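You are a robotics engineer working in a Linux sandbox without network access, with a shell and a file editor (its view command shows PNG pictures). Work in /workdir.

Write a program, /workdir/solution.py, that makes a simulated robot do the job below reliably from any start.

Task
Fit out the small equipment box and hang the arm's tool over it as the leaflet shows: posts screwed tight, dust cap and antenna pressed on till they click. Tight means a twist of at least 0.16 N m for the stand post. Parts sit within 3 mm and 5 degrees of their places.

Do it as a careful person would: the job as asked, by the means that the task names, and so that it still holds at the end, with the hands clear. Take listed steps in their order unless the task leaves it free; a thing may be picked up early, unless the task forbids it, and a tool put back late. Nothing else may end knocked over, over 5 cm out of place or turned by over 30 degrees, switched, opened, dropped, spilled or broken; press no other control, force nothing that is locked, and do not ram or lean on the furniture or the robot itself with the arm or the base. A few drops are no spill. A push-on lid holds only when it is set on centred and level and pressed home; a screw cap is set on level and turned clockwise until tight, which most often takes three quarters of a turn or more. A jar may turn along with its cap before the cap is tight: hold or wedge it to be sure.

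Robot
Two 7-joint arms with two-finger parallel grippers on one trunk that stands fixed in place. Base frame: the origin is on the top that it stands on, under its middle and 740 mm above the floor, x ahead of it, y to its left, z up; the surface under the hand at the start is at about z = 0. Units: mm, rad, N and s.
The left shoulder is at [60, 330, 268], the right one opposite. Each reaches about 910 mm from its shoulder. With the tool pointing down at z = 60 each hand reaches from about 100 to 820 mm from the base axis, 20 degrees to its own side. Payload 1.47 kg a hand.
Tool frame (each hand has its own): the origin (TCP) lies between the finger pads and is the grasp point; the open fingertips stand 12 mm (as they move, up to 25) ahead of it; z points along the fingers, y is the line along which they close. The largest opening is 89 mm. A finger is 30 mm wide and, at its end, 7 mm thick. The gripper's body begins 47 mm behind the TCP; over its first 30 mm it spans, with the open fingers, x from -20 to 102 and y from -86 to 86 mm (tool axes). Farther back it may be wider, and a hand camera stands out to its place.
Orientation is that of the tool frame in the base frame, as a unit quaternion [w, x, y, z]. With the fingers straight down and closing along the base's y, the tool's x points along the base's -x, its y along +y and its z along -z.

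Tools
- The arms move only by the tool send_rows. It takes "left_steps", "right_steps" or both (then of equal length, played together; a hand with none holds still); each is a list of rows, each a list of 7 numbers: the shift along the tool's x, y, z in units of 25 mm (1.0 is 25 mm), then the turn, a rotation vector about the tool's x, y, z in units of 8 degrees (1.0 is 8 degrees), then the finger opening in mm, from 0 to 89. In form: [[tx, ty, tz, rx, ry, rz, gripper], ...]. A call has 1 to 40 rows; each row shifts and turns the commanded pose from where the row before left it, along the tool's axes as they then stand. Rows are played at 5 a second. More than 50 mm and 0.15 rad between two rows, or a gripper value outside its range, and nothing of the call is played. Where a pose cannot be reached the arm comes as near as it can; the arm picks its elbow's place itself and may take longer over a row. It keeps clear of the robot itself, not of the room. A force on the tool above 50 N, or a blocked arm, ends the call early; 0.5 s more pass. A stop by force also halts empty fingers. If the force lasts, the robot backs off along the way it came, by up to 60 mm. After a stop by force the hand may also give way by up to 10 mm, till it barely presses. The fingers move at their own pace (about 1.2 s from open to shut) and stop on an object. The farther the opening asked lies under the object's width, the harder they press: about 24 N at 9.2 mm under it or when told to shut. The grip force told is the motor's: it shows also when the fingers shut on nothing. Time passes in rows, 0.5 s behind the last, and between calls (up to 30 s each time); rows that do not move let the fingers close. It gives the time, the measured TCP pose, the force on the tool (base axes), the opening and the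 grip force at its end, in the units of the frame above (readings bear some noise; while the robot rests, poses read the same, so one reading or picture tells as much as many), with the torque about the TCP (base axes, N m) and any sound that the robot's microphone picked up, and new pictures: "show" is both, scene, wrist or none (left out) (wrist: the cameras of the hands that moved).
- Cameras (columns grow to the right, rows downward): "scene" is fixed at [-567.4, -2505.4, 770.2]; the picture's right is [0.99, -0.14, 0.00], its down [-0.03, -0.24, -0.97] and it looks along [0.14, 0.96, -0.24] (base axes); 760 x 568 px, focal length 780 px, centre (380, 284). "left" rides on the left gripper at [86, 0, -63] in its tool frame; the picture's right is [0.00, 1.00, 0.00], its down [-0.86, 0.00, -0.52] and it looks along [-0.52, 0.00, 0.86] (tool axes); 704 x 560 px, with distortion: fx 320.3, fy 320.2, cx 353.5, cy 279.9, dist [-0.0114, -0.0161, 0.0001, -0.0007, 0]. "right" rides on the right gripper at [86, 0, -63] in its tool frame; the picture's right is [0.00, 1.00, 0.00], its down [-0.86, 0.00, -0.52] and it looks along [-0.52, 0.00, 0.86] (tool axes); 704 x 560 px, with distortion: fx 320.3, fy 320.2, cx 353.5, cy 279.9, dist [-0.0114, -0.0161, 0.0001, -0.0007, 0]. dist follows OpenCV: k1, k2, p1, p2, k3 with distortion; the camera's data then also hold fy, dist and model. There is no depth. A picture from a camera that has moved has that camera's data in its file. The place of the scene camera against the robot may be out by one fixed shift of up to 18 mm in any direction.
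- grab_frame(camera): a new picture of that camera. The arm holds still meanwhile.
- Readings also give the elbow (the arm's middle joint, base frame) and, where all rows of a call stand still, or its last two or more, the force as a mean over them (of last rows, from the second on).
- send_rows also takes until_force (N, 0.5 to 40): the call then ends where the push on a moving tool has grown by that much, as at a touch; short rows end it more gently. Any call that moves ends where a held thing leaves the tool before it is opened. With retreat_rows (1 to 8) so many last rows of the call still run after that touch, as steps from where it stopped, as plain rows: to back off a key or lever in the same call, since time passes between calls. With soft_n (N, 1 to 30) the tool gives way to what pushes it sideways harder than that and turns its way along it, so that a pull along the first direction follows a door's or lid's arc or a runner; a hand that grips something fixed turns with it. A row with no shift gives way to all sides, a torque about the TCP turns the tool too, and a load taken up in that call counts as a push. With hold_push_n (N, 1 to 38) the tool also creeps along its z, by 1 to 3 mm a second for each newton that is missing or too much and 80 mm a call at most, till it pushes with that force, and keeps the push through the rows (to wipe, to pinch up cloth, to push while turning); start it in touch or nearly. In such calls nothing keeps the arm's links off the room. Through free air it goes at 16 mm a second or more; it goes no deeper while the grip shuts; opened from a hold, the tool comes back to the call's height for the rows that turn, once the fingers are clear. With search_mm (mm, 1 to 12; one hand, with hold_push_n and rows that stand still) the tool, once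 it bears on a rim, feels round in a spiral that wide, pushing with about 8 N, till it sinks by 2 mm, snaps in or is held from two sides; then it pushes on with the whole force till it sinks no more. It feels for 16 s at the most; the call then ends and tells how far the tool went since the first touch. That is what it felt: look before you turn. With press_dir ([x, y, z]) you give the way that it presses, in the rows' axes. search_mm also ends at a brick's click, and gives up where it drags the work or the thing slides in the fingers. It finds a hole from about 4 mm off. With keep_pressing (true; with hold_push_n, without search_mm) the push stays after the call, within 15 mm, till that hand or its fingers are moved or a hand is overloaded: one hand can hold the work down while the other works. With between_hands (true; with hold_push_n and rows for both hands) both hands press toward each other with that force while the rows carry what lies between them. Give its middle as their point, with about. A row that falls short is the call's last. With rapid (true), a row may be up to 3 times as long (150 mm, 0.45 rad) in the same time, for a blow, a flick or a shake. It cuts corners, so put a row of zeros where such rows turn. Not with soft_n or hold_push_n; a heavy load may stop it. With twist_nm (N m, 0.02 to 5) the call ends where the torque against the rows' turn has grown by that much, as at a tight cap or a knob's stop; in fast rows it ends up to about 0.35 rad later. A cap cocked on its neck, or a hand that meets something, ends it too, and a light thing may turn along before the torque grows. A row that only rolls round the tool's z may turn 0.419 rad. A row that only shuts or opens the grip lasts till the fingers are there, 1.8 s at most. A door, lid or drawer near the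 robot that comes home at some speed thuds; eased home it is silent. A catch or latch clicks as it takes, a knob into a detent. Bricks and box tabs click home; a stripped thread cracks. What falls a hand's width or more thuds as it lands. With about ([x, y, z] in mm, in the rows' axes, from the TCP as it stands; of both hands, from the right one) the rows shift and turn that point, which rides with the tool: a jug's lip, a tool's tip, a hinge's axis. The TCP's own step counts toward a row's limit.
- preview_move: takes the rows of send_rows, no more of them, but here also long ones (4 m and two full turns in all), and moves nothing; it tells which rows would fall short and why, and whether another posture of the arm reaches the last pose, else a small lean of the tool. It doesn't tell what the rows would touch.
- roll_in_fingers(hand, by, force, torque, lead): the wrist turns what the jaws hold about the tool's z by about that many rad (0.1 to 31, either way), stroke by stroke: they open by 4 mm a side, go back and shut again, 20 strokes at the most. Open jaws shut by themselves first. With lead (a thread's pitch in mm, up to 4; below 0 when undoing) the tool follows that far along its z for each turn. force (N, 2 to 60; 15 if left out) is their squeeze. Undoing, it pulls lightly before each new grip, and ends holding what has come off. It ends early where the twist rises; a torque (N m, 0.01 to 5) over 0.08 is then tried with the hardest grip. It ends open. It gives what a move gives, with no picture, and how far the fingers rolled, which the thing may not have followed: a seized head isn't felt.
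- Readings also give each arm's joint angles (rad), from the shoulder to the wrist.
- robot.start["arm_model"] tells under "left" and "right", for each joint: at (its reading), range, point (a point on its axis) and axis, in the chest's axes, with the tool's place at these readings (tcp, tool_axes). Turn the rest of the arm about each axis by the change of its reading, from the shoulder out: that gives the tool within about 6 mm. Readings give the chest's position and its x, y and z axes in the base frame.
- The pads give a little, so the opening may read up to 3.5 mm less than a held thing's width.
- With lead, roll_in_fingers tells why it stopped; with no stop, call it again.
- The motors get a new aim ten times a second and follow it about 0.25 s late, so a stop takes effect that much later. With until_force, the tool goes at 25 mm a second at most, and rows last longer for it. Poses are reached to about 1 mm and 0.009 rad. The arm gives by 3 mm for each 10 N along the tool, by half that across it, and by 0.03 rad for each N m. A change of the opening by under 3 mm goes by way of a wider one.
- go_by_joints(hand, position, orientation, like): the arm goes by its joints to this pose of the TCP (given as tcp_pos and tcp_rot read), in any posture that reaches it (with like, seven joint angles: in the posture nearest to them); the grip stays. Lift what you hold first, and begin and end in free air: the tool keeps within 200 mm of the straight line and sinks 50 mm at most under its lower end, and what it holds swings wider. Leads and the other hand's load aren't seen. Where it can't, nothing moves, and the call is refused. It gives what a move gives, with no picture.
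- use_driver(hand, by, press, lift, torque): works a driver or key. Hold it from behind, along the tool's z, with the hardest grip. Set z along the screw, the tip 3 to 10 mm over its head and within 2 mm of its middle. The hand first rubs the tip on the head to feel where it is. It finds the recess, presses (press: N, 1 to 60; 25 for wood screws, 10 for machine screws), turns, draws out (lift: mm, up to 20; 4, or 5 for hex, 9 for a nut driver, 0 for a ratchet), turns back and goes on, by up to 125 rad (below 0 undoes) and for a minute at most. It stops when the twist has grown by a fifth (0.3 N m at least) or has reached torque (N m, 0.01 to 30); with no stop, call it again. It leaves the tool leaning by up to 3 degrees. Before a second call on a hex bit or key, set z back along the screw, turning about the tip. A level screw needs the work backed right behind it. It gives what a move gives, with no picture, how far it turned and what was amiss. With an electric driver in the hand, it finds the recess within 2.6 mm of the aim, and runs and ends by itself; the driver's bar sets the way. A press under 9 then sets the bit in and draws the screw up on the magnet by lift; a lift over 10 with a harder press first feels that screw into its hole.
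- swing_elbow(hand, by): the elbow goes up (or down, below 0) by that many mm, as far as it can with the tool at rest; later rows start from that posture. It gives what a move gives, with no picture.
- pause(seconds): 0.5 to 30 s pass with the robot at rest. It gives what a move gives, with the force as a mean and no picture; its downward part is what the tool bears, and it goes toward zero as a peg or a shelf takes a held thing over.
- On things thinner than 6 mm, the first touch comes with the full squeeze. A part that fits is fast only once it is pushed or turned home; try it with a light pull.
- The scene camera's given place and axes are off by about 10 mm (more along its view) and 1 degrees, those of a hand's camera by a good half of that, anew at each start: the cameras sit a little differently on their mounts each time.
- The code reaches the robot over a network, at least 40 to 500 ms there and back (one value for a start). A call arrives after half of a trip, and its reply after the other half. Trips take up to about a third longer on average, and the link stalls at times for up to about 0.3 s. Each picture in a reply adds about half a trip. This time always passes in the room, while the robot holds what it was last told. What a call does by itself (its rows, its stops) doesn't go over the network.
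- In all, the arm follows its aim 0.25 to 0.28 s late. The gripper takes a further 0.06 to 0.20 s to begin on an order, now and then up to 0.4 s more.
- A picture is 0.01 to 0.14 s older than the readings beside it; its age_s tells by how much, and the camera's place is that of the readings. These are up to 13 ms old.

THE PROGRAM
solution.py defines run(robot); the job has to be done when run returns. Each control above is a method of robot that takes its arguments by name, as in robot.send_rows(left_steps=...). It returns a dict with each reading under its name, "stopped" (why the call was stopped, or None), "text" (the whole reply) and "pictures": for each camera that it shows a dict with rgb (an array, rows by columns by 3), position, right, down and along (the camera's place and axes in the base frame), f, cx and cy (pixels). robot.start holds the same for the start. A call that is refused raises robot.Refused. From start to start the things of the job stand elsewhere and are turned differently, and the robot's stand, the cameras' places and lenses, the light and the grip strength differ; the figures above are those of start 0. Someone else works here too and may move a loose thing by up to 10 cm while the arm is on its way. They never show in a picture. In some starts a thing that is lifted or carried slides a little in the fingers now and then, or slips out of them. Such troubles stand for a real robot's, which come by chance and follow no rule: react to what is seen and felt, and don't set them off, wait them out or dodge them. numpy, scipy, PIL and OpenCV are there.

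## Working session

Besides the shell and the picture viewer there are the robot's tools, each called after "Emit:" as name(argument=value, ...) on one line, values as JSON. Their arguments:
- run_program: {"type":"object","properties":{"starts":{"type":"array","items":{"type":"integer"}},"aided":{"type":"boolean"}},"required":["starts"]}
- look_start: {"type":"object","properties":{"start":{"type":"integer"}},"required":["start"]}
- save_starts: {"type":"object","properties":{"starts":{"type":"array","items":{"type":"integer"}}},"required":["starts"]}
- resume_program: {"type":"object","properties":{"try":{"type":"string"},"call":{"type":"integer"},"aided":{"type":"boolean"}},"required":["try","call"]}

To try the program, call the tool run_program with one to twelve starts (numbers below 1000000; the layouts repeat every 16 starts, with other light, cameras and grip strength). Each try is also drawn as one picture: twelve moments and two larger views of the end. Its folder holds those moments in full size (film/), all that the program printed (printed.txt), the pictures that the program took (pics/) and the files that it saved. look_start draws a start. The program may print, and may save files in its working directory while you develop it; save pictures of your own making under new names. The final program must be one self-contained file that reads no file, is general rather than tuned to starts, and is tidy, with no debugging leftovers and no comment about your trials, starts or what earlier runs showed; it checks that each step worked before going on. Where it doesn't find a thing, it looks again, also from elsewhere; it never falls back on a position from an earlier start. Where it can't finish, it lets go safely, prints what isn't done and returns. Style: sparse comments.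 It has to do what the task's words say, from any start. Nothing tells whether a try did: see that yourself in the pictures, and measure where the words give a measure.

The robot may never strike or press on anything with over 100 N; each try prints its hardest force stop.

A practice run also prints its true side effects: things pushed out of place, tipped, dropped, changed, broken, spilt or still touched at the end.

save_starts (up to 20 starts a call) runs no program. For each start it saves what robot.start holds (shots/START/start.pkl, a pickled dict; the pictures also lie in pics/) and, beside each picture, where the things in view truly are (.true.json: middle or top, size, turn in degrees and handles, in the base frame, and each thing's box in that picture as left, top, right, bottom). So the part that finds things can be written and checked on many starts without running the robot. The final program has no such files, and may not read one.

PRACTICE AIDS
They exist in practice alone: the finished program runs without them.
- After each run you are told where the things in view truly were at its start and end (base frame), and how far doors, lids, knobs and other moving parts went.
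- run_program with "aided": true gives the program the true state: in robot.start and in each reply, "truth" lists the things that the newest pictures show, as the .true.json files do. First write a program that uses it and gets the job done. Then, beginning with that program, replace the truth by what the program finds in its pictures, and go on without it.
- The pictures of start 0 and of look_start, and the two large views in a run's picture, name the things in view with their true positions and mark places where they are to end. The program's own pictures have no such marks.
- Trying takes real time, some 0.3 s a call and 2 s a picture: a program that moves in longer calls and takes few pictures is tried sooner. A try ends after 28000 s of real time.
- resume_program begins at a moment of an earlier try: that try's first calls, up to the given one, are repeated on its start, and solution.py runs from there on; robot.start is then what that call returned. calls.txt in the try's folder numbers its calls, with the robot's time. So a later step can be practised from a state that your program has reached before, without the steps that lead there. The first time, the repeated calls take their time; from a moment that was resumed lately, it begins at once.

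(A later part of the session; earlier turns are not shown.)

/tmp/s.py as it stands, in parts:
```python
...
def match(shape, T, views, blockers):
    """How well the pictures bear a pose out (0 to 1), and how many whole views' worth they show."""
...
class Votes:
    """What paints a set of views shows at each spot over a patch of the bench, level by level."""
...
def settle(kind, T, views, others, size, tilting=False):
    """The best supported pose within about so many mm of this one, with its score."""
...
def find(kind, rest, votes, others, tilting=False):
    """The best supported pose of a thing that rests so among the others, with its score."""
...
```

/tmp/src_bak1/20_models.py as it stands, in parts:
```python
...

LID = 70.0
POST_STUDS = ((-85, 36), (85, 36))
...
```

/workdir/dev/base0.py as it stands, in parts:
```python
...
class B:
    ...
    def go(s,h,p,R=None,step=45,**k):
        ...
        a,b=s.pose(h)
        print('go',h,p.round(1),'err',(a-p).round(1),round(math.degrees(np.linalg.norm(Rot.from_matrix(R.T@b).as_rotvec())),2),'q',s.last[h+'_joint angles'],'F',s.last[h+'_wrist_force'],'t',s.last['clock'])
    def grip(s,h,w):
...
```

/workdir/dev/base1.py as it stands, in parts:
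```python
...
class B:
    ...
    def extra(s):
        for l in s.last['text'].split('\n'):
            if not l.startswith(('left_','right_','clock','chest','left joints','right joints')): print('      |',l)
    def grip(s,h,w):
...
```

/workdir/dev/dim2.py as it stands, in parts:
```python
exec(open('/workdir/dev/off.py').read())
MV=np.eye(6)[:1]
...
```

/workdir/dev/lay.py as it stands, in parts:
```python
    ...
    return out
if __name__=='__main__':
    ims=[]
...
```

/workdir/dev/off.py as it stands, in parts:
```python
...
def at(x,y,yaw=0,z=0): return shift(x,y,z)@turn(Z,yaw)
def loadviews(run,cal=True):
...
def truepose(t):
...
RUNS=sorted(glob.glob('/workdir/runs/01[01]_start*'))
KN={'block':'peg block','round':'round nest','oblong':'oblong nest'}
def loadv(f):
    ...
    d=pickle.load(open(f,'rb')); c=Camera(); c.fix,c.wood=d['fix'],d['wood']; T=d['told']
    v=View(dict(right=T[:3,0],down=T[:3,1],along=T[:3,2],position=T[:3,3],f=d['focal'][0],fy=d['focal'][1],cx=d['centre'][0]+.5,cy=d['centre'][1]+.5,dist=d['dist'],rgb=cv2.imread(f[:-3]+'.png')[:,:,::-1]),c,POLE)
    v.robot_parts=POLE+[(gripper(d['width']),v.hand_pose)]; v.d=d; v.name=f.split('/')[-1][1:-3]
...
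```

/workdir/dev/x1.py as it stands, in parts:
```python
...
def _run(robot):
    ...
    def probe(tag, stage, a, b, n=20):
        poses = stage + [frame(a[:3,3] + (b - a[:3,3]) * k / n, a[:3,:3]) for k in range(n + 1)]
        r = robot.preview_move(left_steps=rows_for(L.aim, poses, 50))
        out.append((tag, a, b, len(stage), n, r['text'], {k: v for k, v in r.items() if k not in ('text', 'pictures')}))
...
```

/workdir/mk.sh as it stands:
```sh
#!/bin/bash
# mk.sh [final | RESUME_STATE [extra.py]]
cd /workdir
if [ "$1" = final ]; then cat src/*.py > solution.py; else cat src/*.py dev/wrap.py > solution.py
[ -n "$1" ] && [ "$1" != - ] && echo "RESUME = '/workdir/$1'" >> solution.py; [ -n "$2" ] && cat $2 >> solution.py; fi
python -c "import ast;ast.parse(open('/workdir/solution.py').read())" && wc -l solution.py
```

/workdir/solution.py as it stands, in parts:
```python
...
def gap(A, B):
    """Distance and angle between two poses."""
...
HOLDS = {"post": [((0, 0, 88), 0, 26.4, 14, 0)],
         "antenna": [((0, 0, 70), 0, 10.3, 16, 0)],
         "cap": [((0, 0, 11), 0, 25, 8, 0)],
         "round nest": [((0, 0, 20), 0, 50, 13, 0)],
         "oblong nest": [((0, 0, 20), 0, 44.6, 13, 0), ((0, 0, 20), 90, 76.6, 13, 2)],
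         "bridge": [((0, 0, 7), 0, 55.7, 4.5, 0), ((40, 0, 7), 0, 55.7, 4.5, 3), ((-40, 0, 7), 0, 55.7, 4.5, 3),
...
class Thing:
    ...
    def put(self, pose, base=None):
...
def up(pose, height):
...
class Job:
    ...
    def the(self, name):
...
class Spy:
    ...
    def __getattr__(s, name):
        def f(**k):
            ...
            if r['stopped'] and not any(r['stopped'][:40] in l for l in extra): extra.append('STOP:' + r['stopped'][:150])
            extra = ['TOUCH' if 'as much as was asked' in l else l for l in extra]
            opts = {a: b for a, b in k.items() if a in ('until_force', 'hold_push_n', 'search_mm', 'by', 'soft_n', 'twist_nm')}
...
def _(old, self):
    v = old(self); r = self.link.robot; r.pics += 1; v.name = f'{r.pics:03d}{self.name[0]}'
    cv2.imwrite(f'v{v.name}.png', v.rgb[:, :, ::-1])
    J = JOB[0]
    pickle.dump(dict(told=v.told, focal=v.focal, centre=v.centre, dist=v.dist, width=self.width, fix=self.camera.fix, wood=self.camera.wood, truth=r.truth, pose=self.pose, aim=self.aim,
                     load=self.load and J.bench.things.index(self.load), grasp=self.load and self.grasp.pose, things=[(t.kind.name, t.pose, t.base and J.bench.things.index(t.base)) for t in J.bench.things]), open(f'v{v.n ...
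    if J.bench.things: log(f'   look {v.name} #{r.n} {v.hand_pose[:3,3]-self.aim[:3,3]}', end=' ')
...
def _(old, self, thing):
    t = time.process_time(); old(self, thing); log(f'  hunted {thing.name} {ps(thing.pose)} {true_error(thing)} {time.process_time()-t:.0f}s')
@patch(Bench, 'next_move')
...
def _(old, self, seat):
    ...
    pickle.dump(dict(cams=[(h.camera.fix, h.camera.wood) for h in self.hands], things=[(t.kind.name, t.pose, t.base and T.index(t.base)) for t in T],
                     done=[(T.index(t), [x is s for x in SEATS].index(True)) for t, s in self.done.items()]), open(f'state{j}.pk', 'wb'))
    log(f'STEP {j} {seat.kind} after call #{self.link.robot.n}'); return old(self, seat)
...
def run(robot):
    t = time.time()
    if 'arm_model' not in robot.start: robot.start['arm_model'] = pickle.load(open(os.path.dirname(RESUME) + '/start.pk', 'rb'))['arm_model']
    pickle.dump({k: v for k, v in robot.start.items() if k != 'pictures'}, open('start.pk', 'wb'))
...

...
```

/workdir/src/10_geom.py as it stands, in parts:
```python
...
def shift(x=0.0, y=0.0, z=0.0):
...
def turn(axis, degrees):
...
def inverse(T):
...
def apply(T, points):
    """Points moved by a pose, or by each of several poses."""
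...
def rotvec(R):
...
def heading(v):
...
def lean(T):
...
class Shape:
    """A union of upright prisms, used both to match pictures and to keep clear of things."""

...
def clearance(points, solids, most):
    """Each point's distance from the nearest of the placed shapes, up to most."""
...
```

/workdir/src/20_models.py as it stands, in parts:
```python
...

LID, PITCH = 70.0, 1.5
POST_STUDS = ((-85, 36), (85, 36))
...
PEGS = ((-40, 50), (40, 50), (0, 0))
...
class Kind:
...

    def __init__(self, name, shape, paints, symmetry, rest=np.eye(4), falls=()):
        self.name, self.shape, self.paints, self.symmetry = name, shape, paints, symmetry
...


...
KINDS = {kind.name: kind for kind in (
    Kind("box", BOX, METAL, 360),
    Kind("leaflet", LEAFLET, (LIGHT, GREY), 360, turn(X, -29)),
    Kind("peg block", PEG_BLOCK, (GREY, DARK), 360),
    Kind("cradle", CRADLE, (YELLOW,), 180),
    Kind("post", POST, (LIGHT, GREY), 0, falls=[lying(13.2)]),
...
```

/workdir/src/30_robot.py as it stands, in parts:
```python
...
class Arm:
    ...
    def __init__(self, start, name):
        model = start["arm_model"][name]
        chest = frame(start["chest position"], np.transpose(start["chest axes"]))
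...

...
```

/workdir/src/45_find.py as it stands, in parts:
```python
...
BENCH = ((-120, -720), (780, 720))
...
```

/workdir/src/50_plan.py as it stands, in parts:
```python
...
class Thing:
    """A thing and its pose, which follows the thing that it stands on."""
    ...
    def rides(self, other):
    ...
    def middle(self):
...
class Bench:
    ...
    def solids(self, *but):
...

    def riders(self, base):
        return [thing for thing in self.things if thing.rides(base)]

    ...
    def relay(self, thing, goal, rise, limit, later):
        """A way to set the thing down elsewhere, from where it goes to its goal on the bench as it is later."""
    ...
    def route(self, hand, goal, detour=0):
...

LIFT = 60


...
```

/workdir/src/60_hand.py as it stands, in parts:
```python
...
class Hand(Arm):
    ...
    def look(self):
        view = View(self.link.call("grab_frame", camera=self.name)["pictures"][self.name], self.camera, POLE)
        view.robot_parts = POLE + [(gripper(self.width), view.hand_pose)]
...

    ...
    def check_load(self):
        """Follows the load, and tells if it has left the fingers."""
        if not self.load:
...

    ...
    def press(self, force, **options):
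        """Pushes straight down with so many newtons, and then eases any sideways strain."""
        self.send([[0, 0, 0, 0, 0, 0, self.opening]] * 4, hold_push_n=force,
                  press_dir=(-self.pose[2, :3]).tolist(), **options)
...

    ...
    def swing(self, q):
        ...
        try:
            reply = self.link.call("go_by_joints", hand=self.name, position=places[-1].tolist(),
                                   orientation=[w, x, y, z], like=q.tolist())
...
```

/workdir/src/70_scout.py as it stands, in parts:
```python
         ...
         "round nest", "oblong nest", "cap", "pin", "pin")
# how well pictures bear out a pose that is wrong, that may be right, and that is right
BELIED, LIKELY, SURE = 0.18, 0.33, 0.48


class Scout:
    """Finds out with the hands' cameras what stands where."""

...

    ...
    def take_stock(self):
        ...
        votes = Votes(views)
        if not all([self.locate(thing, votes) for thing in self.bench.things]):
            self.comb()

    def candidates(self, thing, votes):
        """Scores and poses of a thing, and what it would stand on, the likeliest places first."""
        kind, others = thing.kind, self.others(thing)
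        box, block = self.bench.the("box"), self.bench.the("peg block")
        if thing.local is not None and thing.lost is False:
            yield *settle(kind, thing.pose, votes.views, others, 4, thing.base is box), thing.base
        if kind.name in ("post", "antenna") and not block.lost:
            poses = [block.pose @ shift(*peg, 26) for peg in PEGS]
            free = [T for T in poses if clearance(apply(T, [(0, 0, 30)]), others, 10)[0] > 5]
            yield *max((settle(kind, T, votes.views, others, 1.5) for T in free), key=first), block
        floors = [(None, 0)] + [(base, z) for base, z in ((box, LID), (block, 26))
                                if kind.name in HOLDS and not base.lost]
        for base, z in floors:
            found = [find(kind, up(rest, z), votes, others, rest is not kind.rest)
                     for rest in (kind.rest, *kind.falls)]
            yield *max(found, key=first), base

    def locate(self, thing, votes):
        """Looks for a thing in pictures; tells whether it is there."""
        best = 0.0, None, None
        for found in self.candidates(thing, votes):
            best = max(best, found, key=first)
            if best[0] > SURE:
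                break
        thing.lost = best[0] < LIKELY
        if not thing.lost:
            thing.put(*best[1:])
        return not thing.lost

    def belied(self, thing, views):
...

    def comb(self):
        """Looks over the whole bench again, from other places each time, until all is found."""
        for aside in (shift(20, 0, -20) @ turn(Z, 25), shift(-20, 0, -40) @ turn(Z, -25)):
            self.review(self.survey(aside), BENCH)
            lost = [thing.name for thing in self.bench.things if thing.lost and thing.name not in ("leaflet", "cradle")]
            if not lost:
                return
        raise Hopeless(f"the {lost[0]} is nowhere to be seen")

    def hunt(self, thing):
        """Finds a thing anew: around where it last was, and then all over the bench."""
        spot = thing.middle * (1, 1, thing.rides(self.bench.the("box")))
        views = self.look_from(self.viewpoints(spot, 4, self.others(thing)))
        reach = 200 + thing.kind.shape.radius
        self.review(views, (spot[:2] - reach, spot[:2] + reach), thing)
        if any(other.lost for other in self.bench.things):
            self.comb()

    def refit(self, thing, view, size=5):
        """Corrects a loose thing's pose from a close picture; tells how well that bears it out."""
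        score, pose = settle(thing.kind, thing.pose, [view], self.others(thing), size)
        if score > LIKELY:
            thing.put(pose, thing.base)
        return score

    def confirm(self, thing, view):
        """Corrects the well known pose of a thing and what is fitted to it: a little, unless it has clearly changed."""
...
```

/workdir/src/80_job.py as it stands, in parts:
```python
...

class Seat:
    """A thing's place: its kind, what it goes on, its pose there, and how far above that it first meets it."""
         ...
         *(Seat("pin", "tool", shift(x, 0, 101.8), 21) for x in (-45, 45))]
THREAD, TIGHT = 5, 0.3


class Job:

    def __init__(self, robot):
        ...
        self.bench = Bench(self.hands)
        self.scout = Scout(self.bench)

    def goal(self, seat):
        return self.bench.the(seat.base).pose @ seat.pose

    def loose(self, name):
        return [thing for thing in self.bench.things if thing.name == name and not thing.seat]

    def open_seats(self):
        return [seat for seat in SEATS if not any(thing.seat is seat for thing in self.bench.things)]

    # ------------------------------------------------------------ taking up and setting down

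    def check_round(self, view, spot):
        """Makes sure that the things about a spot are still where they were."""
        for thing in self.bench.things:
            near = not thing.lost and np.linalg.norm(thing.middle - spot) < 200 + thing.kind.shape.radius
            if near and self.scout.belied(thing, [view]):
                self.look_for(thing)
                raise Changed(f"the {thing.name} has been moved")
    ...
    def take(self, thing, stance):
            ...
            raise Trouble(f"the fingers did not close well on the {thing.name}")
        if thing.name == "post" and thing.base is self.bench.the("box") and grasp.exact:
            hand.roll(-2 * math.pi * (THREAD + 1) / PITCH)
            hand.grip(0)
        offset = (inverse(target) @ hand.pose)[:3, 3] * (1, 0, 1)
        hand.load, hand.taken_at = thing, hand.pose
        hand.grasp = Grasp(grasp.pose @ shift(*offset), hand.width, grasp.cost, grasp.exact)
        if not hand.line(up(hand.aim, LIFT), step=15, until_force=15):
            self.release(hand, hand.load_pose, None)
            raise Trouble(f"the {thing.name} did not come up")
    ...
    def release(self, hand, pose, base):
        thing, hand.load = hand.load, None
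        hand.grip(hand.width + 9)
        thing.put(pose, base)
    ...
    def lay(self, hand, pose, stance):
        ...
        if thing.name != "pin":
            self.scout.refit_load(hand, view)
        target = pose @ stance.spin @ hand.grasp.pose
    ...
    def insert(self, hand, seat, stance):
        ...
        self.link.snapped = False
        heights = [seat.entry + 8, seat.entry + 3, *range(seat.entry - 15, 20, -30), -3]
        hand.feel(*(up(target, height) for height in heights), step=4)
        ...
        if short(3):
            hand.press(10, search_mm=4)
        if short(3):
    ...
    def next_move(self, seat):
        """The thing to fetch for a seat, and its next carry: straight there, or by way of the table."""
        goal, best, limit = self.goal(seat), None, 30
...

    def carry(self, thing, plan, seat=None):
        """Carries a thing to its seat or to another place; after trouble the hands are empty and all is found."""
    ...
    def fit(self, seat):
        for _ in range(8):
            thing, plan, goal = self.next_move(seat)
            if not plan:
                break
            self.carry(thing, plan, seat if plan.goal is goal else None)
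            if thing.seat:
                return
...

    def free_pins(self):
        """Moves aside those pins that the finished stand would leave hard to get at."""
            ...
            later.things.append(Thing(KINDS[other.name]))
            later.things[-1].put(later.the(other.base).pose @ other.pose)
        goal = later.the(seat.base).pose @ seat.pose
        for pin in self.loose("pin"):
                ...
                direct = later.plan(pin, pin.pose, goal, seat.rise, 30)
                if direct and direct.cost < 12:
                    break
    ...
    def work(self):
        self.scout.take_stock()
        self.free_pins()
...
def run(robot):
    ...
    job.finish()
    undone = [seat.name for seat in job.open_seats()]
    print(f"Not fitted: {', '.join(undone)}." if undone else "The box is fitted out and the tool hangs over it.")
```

```bash
cd /workdir && cat > dev/ed.py <<'E'
import os; os.chdir('/workdir')
def sub(f,a,b):
    f='src/'+[x for x in os.listdir('src') if x.startswith(str(f))][0] if isinstance(f,int) else f
    s=open(f).read(); assert s.count(a)==1,(f,a,s.count(a)); open(f,'w').write(s.replace(a,b))
def between(f,a,b,new):
    f='src/'+[x for x in os.listdir('src') if x.startswith(str(f))][0] if isinstance(f,int) else f
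    s=open(f).read(); assert s.count(a)==1,(f,a,s.count(a)); i=s.index(a); j=s.index(b,i) if b else len(s); open(f,'w').write(s[:i]+new+s[j:])
E
python - <<'E'
exec(open('/workdir/dev/ed.py').read())
s=open('src/80_job.py').read(); a=s.index('class Seat:'); b=s.index('THREAD, TIGHT')
seats=s[a:b]; open('src/80_job.py','w').write(s[:a]+s[b:].replace('THREAD, TIGHT = 5, 0.3\n\n\n',''))
open('src/20_models.py','a').write('\n\n'+seats+'PITCH, THREAD, TIGHT = 1.5, 5, 0.3\n')
sub(20,'LID, PITCH = 70.0, 1.5','LID = 70.0')
sub(20,'range(0','range(0') if False else None
between(70,'    def candidates(','    def locate(','''    def candidates(self, thing, votes):
        """Scores and poses of a thing, and what it would stand on, the likeliest places first."""
        kind, others, views = thing.kind, self.others(thing), votes.views
        box, block = self.bench.the("box"), self.bench.the("peg block")
        if thing.base and not thing.lost:
            yield *settle(kind, thing.pose, views, others, 4, thing.rides(box)), thing.base
        if kind.name in ("post", "antenna") and not block.lost:
            poses = [block.pose @ shift(*peg, 26) for peg in PEGS]
            free = [T for T in poses if clearance(apply(T, [(0, 0, 30)]), others, 10)[0] > 5]
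            yield *max((settle(kind, T, views, others, 1.5) for T in free), key=first), block
        yield *self.lying_at(0, kind, votes, others), None
        for seat in self.bench.open_seats():
            base = self.bench.the(seat.base)
            if seat.name == kind.name and base.rides(box) and not box.lost:
                poses = (up(self.bench.goal(seat), height) for height in (3, 11))
                yield *max((settle(kind, T, views, others, 5, True) for T in poses), key=first), base
        for base, height in ((box, LID), (block, 26)):
            if kind.name in HOLDS and not base.lost:
                yield *self.lying_at(height, kind, votes, others), base

    @staticmethod
    def lying_at(height, kind, votes, others):
        best = find(kind, up(kind.rest, height), votes, others)
        for fall in kind.falls if best[0] < CLEAR else ():
            best = max(best, find(kind, up(fall, height), votes, others, True), key=first)
        return best

''')
sub(70,'''# how well pictures bear out a pose that is wrong, that may be right, and that is right
BELIED, LIKELY, SURE = 0.18, 0.33, 0.48''','''# how well pictures bear out a pose that is wrong, that may be right, that is right, and that cannot be bettered
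BELIED, LIKELY, SURE, CLEAR = 0.18, 0.33, 0.45, 0.7''')
between(70,'    def comb(','    def hunt(','''    def comb(self):
        """Looks over the whole bench again, from other places each time, until all is found."""
        things = self.bench.things
        for aside in (shift(20, 0, -20) @ turn(Z, 25), shift(-20, 0, -40) @ turn(Z, -25)):
            if any(thing.lost for thing in things):
                self.review(self.survey(aside), BENCH)
        for thing in [thing for thing in things if thing.lost]:
            if thing.name not in ("leaflet", "cradle"):
                raise Hopeless(f"the {thing.name} is nowhere to be seen")
            things.remove(thing)

''')
sub(70,'''        if not all([self.locate(thing, votes) for thing in self.bench.things]):
            self.comb()
''','''        for thing in self.bench.things:
            self.locate(thing, votes)
        self.comb()
''')
sub(70,'''        reach = 200 + thing.kind.shape.radius
        self.review(views, (spot[:2] - reach, spot[:2] + reach), thing)
        if any(other.lost for other in self.bench.things):
            self.comb()
''','''        self.review(views, around(thing, 200), thing)
        self.comb()
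''')
sub(70,'''        """Looks for a thing in pictures; tells whether it is there."""
''','')
sub(70,'''            thing.put(*best[1:])
        return not thing.lost
''','''            thing.put(*best[1:])
''')
sub(70,'''        score, pose = settle(thing.kind, thing.pose, [view], self.others(thing), size)
''','''        score, pose = settle(thing.kind, thing.pose, [view], self.others(thing), size)
        if score < CLEAR and not thing.base:
            farther = find(thing.kind, thing.pose, Votes([view], around(thing, 110)), self.others(thing))
            if farther[0] > max(score + 0.1, SURE):
                score, pose = farther
''')
sub(70,'class Scout:','''def around(thing, margin):
    reach = thing.kind.shape.radius + margin
    return thing.middle[:2] - reach, thing.middle[:2] + reach


class Scout:''')
sub(50,'''    def riders(self, base):''','''    def goal(self, seat):
        return self.the(seat.base).pose @ seat.pose

    def open_seats(self):
        return [seat for seat in SEATS if not any(thing.seat is seat for thing in self.things)]

    def loose(self, name):
        return [thing for thing in self.things if thing.name == name and not thing.seat]

    def riders(self, base):''')
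between(80,'    def goal(','    # ------------------------------------------------------------ taking','')
s=open('src/80_job.py').read()
for k in ('goal','loose','open_seats'): s=s.replace(f'self.{k}(',f'self.bench.{k}(')
s=s.replace('job.open_seats','job.bench.open_seats'); open('src/80_job.py','w').write(s)
sub(80,'''        self.scout = Scout(self.bench)
''','''        self.scout, self.checked = Scout(self.bench), set()
''')
sub(80,'''            if near and self.scout.belied(thing, [view]):
''','''            if near and thing not in self.checked and self.scout.belied(thing, [view]):
                self.checked.add(thing)
''')
sub(80,'''        if thing.name == "post" and thing.base is self.bench.the("box") and grasp.exact:
            hand.roll(-2 * math.pi * (THREAD + 1) / PITCH)
            hand.grip(0)
        offset = (inverse(target) @ hand.pose)[:3, 3] * (1, 0, 1)
''','''        offset = (inverse(target) @ hand.pose)[:3, 3] * (1, 0, 1)
        if thing.name == "post" and thing.base is self.bench.the("box") and grasp.exact:
            hand.roll(-2 * math.pi * (THREAD + 1) / PITCH)
            hand.grip(0)
''')
sub(80,'hand.grip(hand.width + 9)','hand.grip(max(hand.grasp.width + 9, hand.width))')
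sub(80,'range(seat.entry - 15, 20, -30)','range(seat.entry - 15, 20, -20)')
between(80,'        goal, best, limit = self.bench.goal(seat), None, 30','    def carry(','''        goal, things = self.bench.goal(seat), self.bench.loose(seat.name)
        things = [thing for thing in things if thing.rides(self.bench.the("box"))] or things
        best, limit = (things[0], None), 30
        for thing in things:
            plan = self.bench.plan(thing, thing.pose, goal, seat.rise, limit)
            if plan:
                best, limit = (thing, plan), plan.cost
        for thing in things if limit > EASY else ():
            plan = self.bench.relay(thing, goal, seat.rise, limit if best[1] else 50, self.bench)
            if plan:
                return thing, plan, None
        return *best, seat

''')
sub(80,'''        """The thing to fetch for a seat, and its next carry: straight there, or by way of the table."""''','''        """The thing to fetch for a seat, its next carry, and the seat if that goes straight there."""''')
sub(80,'''            thing, plan, goal = self.next_move(seat)
            if not plan:
                break
            self.carry(thing, plan, seat if plan.goal is goal else None)
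''','''            thing, plan, to_seat = self.next_move(seat)
            if not plan:
                break
            self.carry(thing, plan, to_seat)
''')
sub(80,'direct.cost < 12','direct.cost < EASY')
sub(80,'put(later.the(other.base).pose @ other.pose)','put(later.goal(other))')
sub(80,'goal = later.the(seat.base).pose @ seat.pose','goal = later.goal(seat)')
sub(50,'LIFT = 60\n','LIFT, EASY = 60, 12\n')
E
cat > dev/wrap.py <<'E'


# ======== development wrapper
import pickle, time, traceback, os
np.set_printoptions(suppress=True, precision=1, linewidth=250)
def log(*a, end='\n'):
    with open('log.txt', 'a') as f: f.write(' '.join(str(x) for x in a) + end)
def sv(v): return '(' + ' '.join(f'{x:.1f}'.replace('-0.0', '0').replace('.0', '') for x in v) + ')'
def ps(T):
    return 'None' if T is None else f"{sv(T[:3,3])} y{heading(T[:3,0]):.0f} l{lean(T):.0f}"
def dif(A, B):
    r = np.degrees(rotvec(B[:3,:3]@A[:3,:3].T))
    return sv(B[:3,3]-A[:3,3]) + ('/' + sv(r) if np.abs(r).max() > 0.25 else '')
class Spy:
    def __init__(s, robot): s.r = robot; s.start = robot.start; s.Refused = robot.Refused; s.n = OFFSET; s.truth = None; s.pics = 0; s.clock = 0
    def __getattr__(s, name):
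        def f(**k):
            s.n += 1
            h = k.get('hand') or k.get('camera') or ('left' if 'left_steps' in k else 'right')
            try: r = getattr(s.r, name)(**k)
            except s.r.Refused as e:
                log(f'! #{s.n} {name} {h} REFUSED {e}', sv(k.get('position', [])), sv(k.get('like', []))); raise
            if r.get('truth'): s.truth = r['truth']
            if name in ('grab_frame', 'preview_move'): return r
            s.clock = r['clock']
            extra = [l[:130] for l in r['text'].split('\n') if l and not l.startswith(('left_', 'right_', 'clock', 'chest', 'head', 'left joints', 'right joints'))]
            if r['stopped'] and not any(r['stopped'][:40] in l for l in extra): extra.append('STOP:' + r['stopped'][:130])
            extra = ['TOUCH' if 'as much as was asked' in l else l for l in extra]
            opts = {a: b for a, b in k.items() if a in ('hold_push_n', 'search_mm', 'by')}
            odd = name == 'go_by_joints' and np.abs(np.subtract(r[h+'_joint angles'], k['like'])).max() > 0.6
            mark = '!' if 'search_mm' in k or odd or any(w in ' '.join(extra) for w in ('reach', 'blocked', 'force', 'left the', 'thud', 'pop', 'crack')) else '-' if extra or opts else '.'
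            log(f"{mark} #{s.n} {name[:4]} {h[0]} t{r['clock']:.0f} {sv(r[h+'_tcp_pos'])} F{sv(r[h+'_wrist_force'])} w{r[h+'_grip_width']}", opts or '', *extra,
                *(['q', sv(r[h+'_joint angles']), sv(k['like'])] if odd else []))
            return r
        return f
def patch(cls, name):
    def deco(g):
        old = getattr(cls, name)
        setattr(cls, name, lambda self, *a, **k: g(old, self, *a, **k))
    return deco
def dump_things(T): return [(t.name, None if t.local is None else t.pose, t.base and T.index(t.base)) for t in T]
@patch(Hand, 'look')
def _(old, self):
    v = old(self); r = self.link.robot; r.pics += 1; v.name = f'{r.pics:03d}{self.name[0]}'
    cv2.imwrite(f'v{v.name}.png', v.rgb[:, :, ::-1]); T = JOB[0].bench.things
    pickle.dump(dict(told=v.told, focal=v.focal, centre=v.centre, dist=v.dist, width=self.width, fix=self.camera.fix, wood=self.camera.wood, truth=r.truth, pose=self.pose, aim=self.aim, taken_at=self.taken_at,
                     load=self.load and T.index(self.load), grasp=self.load and self.grasp.pose, things=dump_things(T)), open(f'v{v.name}.pk', 'wb'))
    return v
def true_error(thing):
    tr = [t for t in JOB[0].link.robot.truth or [] if t['name'].endswith(thing.name)]
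    if not tr or thing.lost: return ''
    t = min(tr, key=lambda t: np.linalg.norm(t['centre'] - thing.middle)); e = t['centre'] - thing.middle
    return f"{'TRUE!' if np.abs(e).max() > 2.2 else 'true'}{sv(e)}" + (f" y{t['yaw']:.0f}" if thing.kind.symmetry else '') + (f" tilt{t['tilt']}" if t['tilt'] else '')
@patch(Scout, 'refit')
def _(old, self, thing, view, *a):
    before = thing.pose; s = old(self, thing, view, *a)
    log('!' if s < SURE else '-', f'{view.name} refit {thing.name} {s:.2f} by {dif(before, thing.pose)} {true_error(thing)}'); return s
@patch(Scout, 'confirm')
def _(old, self, thing, view):
    before = thing.pose; s = old(self, thing, view)
    log('!' if not s or gap(before, thing.pose)[0] > 1.5 else '.', f'{view.name} confirm {thing.name} {s} by {dif(before, thing.pose)} {true_error(thing)}'); return s
@patch(Scout, 'seated')
def _(old, self, thing, pose, views):
    s = old(self, thing, pose, views)
    log('-' if s else '!', f'{views[0].name} seated {thing.name} {s} {match(thing.kind.shape, thing.pose, views, self.bench.solids(thing))[0]:.2f} {dif(pose, thing.pose)} {true_error(thing)}'); return s
@patch(Scout, 'refit_load')
def _(old, self, hand, view):
    g = hand.grasp.pose; s = old(self, hand, view); now = inverse(hand.grasp.pose); m = hand.load.kind.shape.middle; d = apply(now, m) - apply(inverse(g), m)
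    log('!' if np.abs(d).max() > 1.5 or s < LIKELY else '-', f'{view.name} inhand {s:.2f} (was {match(hand.load.kind.shape, view.hand_pose @ inverse(g), [view], [])[0]:.2f}) {sv(d)}/{np.degrees(rotvec(now[:3,:3] @ g[:3,:3]))[1]:.1f} {true_error(hand.load)}'); return s
@patch(Scout, 'candidates')
def _(old, self, thing, votes):
    thing.scores = []
    for c in old(self, thing, votes): thing.scores.append(round(float(c[0]), 2)); yield c
@patch(Scout, 'locate')
def _(old, self, thing, votes):
    t = time.process_time(); again = thing.local is not None; old(self, thing, votes)
    log('!' if again or max(thing.scores) < SURE else '.', f'locate {thing.name} {thing.scores}', 'LOST' if thing.lost else ps(thing.pose), thing.base.name if thing.base else '', true_error(thing) if again else '', f'{time.process_time()-t:.0f}s')
@patch(Job, 'carry')
def _(old, self, thing, p, seat=None):
    log('+', f'carry {thing.name} {ps(thing.pose)} {p.take.hand.name} tilt {180-lean(p.take.grasp.pose):.0f} w{p.take.grasp.width} cost {p.take.grasp.cost:.1f}+{p.take.cost:.1f}+{p.leave.cost:.1f}', '' if seat else f'VIA {ps(p.goal)}', 'flip' * int(min(p.take.at[5], p.leave.at[5]) < 0), f'#{self.link.robot.n} cpu {time.process_time():.0f}')
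    return old(self, thing, p, seat)
@patch(Scout, 'take_stock')
def _(old, self):
    if os.path.exists(RESUME):
        S = pickle.load(open(RESUME, 'rb'))
        for h, (fix, wood) in zip(self.hands, S['cams']): h.camera.fix, h.camera.wood = fix, wood; h.opening = h.width
        T = self.bench.things = [Thing(KINDS[n]) for n, p, b in S['things']]
        for t, (n, p, b) in zip(T, S['things']): t.put(p)
        for t, (n, p, b) in zip(T, S['things']):
            if b is not None: t.put(p, T[b])
        for i, j in S['done']: T[i].seat = SEATS[j]
        return
    old(self); save('S')
@patch(Job, 'free_pins')
def _(old, self):
    if not RESUME or RESUME.endswith('S.pk'): old(self)
def save(j):
    J = JOB[0]; T = J.bench.things
    pickle.dump(dict(call=J.link.robot.n, cams=[(h.camera.fix, h.camera.wood) for h in J.hands], things=dump_things(T), done=[(i, SEATS.index(t.seat)) for i, t in enumerate(T) if t.seat]), open(f'state{j}.pk', 'wb'))
    log('.', f'STEP {j} after call #{J.link.robot.n}')
@patch(Job, 'fit')
def _(old, self, seat):
    save(SEATS.index(seat)); return old(self, seat)
for _cls in (Trouble, Hopeless):
    def _tinit(self, *a): log('! TROUBLE', type(self).__name__, *a); Exception.__init__(self, *a)
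    _cls.__init__ = _tinit
@patch(Job, '__init__')
def _(old, self, robot):
    JOB[:] = [self]; old(self, robot)
@patch(Job, 'finish')
def _(old, self):
    save('E'); old(self); log('+ OPEN', [s.name for s in self.bench.open_seats()])
JOB, RESUME, OFFSET = [], '', 0
_run = run
def run(robot):
    global OFFSET
    t = time.time()
    if RESUME: OFFSET = pickle.load(open(RESUME, 'rb')).get('call', 0)
    if 'arm_model' not in robot.start: robot.start['arm_model'] = pickle.load(open(os.path.dirname(RESUME) + '/start.pk', 'rb'))['arm_model']
    pickle.dump({k: v for k, v in robot.start.items() if k != 'pictures'}, open('start.pk', 'wb'))
    spy = Spy(robot)
    try: _run(spy)
    except BaseException: log('! CRASH', ' | '.join(traceback.format_exc().split('\n')[-8:])); print(traceback.format_exc()[-300:])
    log(f'+ END sim {spy.clock:.0f}s real {time.time()-t:.0f}s cpu {time.process_time():.0f}s calls {spy.n} pics {spy.pics}')
E
cat > lg.sh <<'E'
#!/bin/bash
# lg.sh RUN [marks] [width]
for g in /workdir/runs/$1*/log.txt; do echo "== $(basename $(dirname $g))"; grep "^[${2:-!+}]\|TRUE!" $g | cut -c1-${3:-200}; done
E
cat > dev/tplan.py <<'E'
import glob
exec(open('/workdir/dev/off.py').read())
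for _f in sorted(glob.glob('/workdir/src/[6-8]*.py')): exec(compile(open(_f).read(),_f,'exec'))
import sys; sys.path.insert(0,'/workdir/dev')
import lay
class FakeHand(Hand):
    joints=None; width=40
class FakeRobot: pass
def setup(run):
    V,truth=loadviews(run); truth+=[t for t in lay.things(int(run[-2:])%16) if not any(o['name']==t['name'] and np.linalg.norm(np.subtract(t['centre'],o['centre']))<35 for o in truth)]
    r=FakeRobot(); r.start=pickle.load(open(run+'/start.pk','rb')); J=Job(r)
    for h in J.hands: h.__class__=FakeHand; h.joints=h.parked
    seen=set()
    for t in truth:
        n,T=truepose(t)
        if n=='leaflet' and n in seen: continue
        seen.add(n); th=Thing(KINDS[KN.get(n,n)]); th.put(T); J.bench.things.append(th)
    J.out=[]; J.t=time.time()
    def carry(th,p,seat=None):
        b=J.bench; a,c=p[:2]; h=a.hand; tp=time.time()-J.t; t=time.time()
        for o in J.hands:
            if o is not h: o.joints=o.parked
        h.width=a.grasp.opening; r1=b.route(h,a.behind)
        h.joints=a.above; h.load=th; h.grasp=a.grasp; h.width=a.grasp.width; r2=b.route(h,c.above)
        h.load=None; h.joints=c.behind; th.put(p.goal,seat and b.the(seat.base)); th.seat=seat; r3=b.route(h,h.parked); tr=time.time()-t
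        rs=[len(r) if r else '!!' for r in (r1,r2,r3)]
        if p.cost>9 or not seat or '!!' in rs or tp>8 or tr>5 or max(rs)>6:
            J.out.append(f"{th.name[:4]} {h.name[0]} t{180-lean(a.grasp.pose):.0f} w{a.grasp.width} {a.grasp.cost:.0f}+{a.cost:.0f}+{c.cost:.0f} r{rs}"+' flip'*int(min(a.at[5],c.at[5])<0)+f' {tp:.0f}s/{tr:.0f}s'+('' if seat else f' VIA'))
        J.t=time.time()
    J.carry=carry
    return J
if __name__=='__main__':
  for i in sys.argv[1:]:
    J=setup(RUNS[int(i)]); t0=time.time(); J.free_pins(); J.out.append(f'built from {time.time()-t0:.0f}s'); J.t=time.time()
    try:
        for seat in SEATS: J.fit(seat)
    except Hopeless as e: J.out.append(f'!!{e}')
    print(i,' | '.join(J.out),f'{time.time()-t0:.0f}s',flush=True)
E
./mk.sh && export OMP_NUM_THREADS=1 OPENBLAS_NUM_THREADS=1 && (timeout 560 python dev/tplan.py 0 1 2 3 4 5 6 7 > /tmp/p1.txt 2>&1 & timeout 560 python dev/tplan.py 8 9 10 11 12 13 14 15 > /tmp/p2.txt 2>&1; wait); cat /tmp/p1.txt /tmp/p2.txt
```

```text
1877 solution.py
0 built from 51s | tool l t15 w43 2+3+0 r[4, 2, 2] 14s/0s | pin r t90 w16 4+4+1 r[2, 7, 4] 32s/1s VIA | pin r t90 w16 5+8+1 r[3, 5, 3] flip 21s/0s 129s
1 built from 68s | roun l t15 w50 2+1+0 r[3, 7, 3] 8s/1s | pin r t90 w16 5+0+7 r[2, 5, 3] 5s/0s | pin r t90 w42 12+7+1 r[7, 9, 2] flip 33s/6s VIA 138s
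2 built from 4s 19s
3 built from 1s | oblo r t30 w45 5+3+2 r[2, 4, 3] 10s/0s | tool l t15 w43 2+2+0 r[2, 2, 2] 8s/0s | pin r t90 w16 3+0+2 r[2, 9, 5] 68s/1s VIA 99s
4 built from 3s | oblo r t30 w45 5+2+1 r[2, 4, 2] 10s/0s | cap r t15 w25 2+1+1 r[3, 3, 3] 10s/0s | pin r t90 w16 4+2+3 r[3, 6, 3] 1s/0s 34s
5 built from 38s | pin r t75 w16 6+7+0 r[2, 9, 2] flip 14s/1s VIA 68s
8 built from 26s | oblo r t30 w77 7+2+2 r[2, 7, 3] 12s/0s | pin l t90 w16 4+1+1 r[3, 8, 3] 3s/1s | pin r t30 w16 7+3+1 r[9, 12, 2] flip 14s/4s VIA 71s
9 built from 35s | pin r t75 w16 6+6+0 r[5, 6, 3] flip 10s/1s VIA 57s
10 pin r t90 w42 12+1+1 r[3, 4, 2] 32s/0s VIA | built from 33s | oblo r t30 w45 5+2+0 r[4, 4, 2] 26s/0s VIA | tool l t15 w43 2+3+0 r[2, 3, 2] 9s/0s | pin r t90 w16 3+0+1 r[2, 6, 3] 23s/0s VIA 99s
11 built from 17s | oblo r t45 w45 6+6+2 r[9, 7, 3] flip 93s/4s | cap r t15 w25 2+1+1 r[3, 3, 2] 10s/0s | tool l t30 w43 4+2+0 r[2, 5, 2] 16s/0s | pin r t105 w16 6+2+1 r[3, 6, 2] 6s/0s VIA 154s
12 built from 74s | roun r t0 w50 1+3+0 r[9, 11, 3] 14s/2s | pin l t90 w16 7+8+1 r[3, 5, 3] 44s/0s | pin r t30 w16 7+3+1 r[10, 9, 2] flip 3s/1s VIA 144s
```

```bash
cd /workdir && ls && wc -l src/* && cat mk.sh lg.sh && ls runs | tail -30
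```

```text
dev
lg.sh
mk.sh
pics
runs
shots
solution.py
src
start0
  209 src/10_geom.py
   86 src/20_models.py
  119 src/30_robot.py
  276 src/40_vision.py
  107 src/45_find.py
  301 src/50_plan.py
  173 src/60_hand.py
  203 src/70_scout.py
  279 src/80_job.py
 1753 total
#!/bin/bash
# mk.sh [final | RESUME_STATE [extra.py]]
cd /workdir
if [ "$1" = final ]; then cat src/*.py > solution.py; else cat src/*.py dev/wrap.py > solution.py
[ -n "$1" ] && [ "$1" != - ] && echo "RESUME = '/workdir/$1'" >> solution.py; [ -n "$2" ] && cat $2 >> solution.py; fi
python -c "import ast;ast.parse(open('/workdir/solution.py').read())" && wc -l solution.py
#!/bin/bash
# lg.sh RUN [marks] [width]
for g in /workdir/runs/$1*/log.txt; do echo "== $(basename $(dirname $g))"; grep "^[${2:-!+}]\|TRUE!" $g | cut -c1-${3:-200}; done
002_start0
003_start0
004_start0
005_start0
006_start0
007_start0
008_start0
009_start6
010_start16
010_start17
010_start18
010_start19
011_start20
011_start21
011_start22
011_start23
011_start24
011_start25
011_start26
011_start27
011_start28
011_start29
011_start30
011_start31
012_start1
013_start1
014_start1
015_start1
016_start1
```

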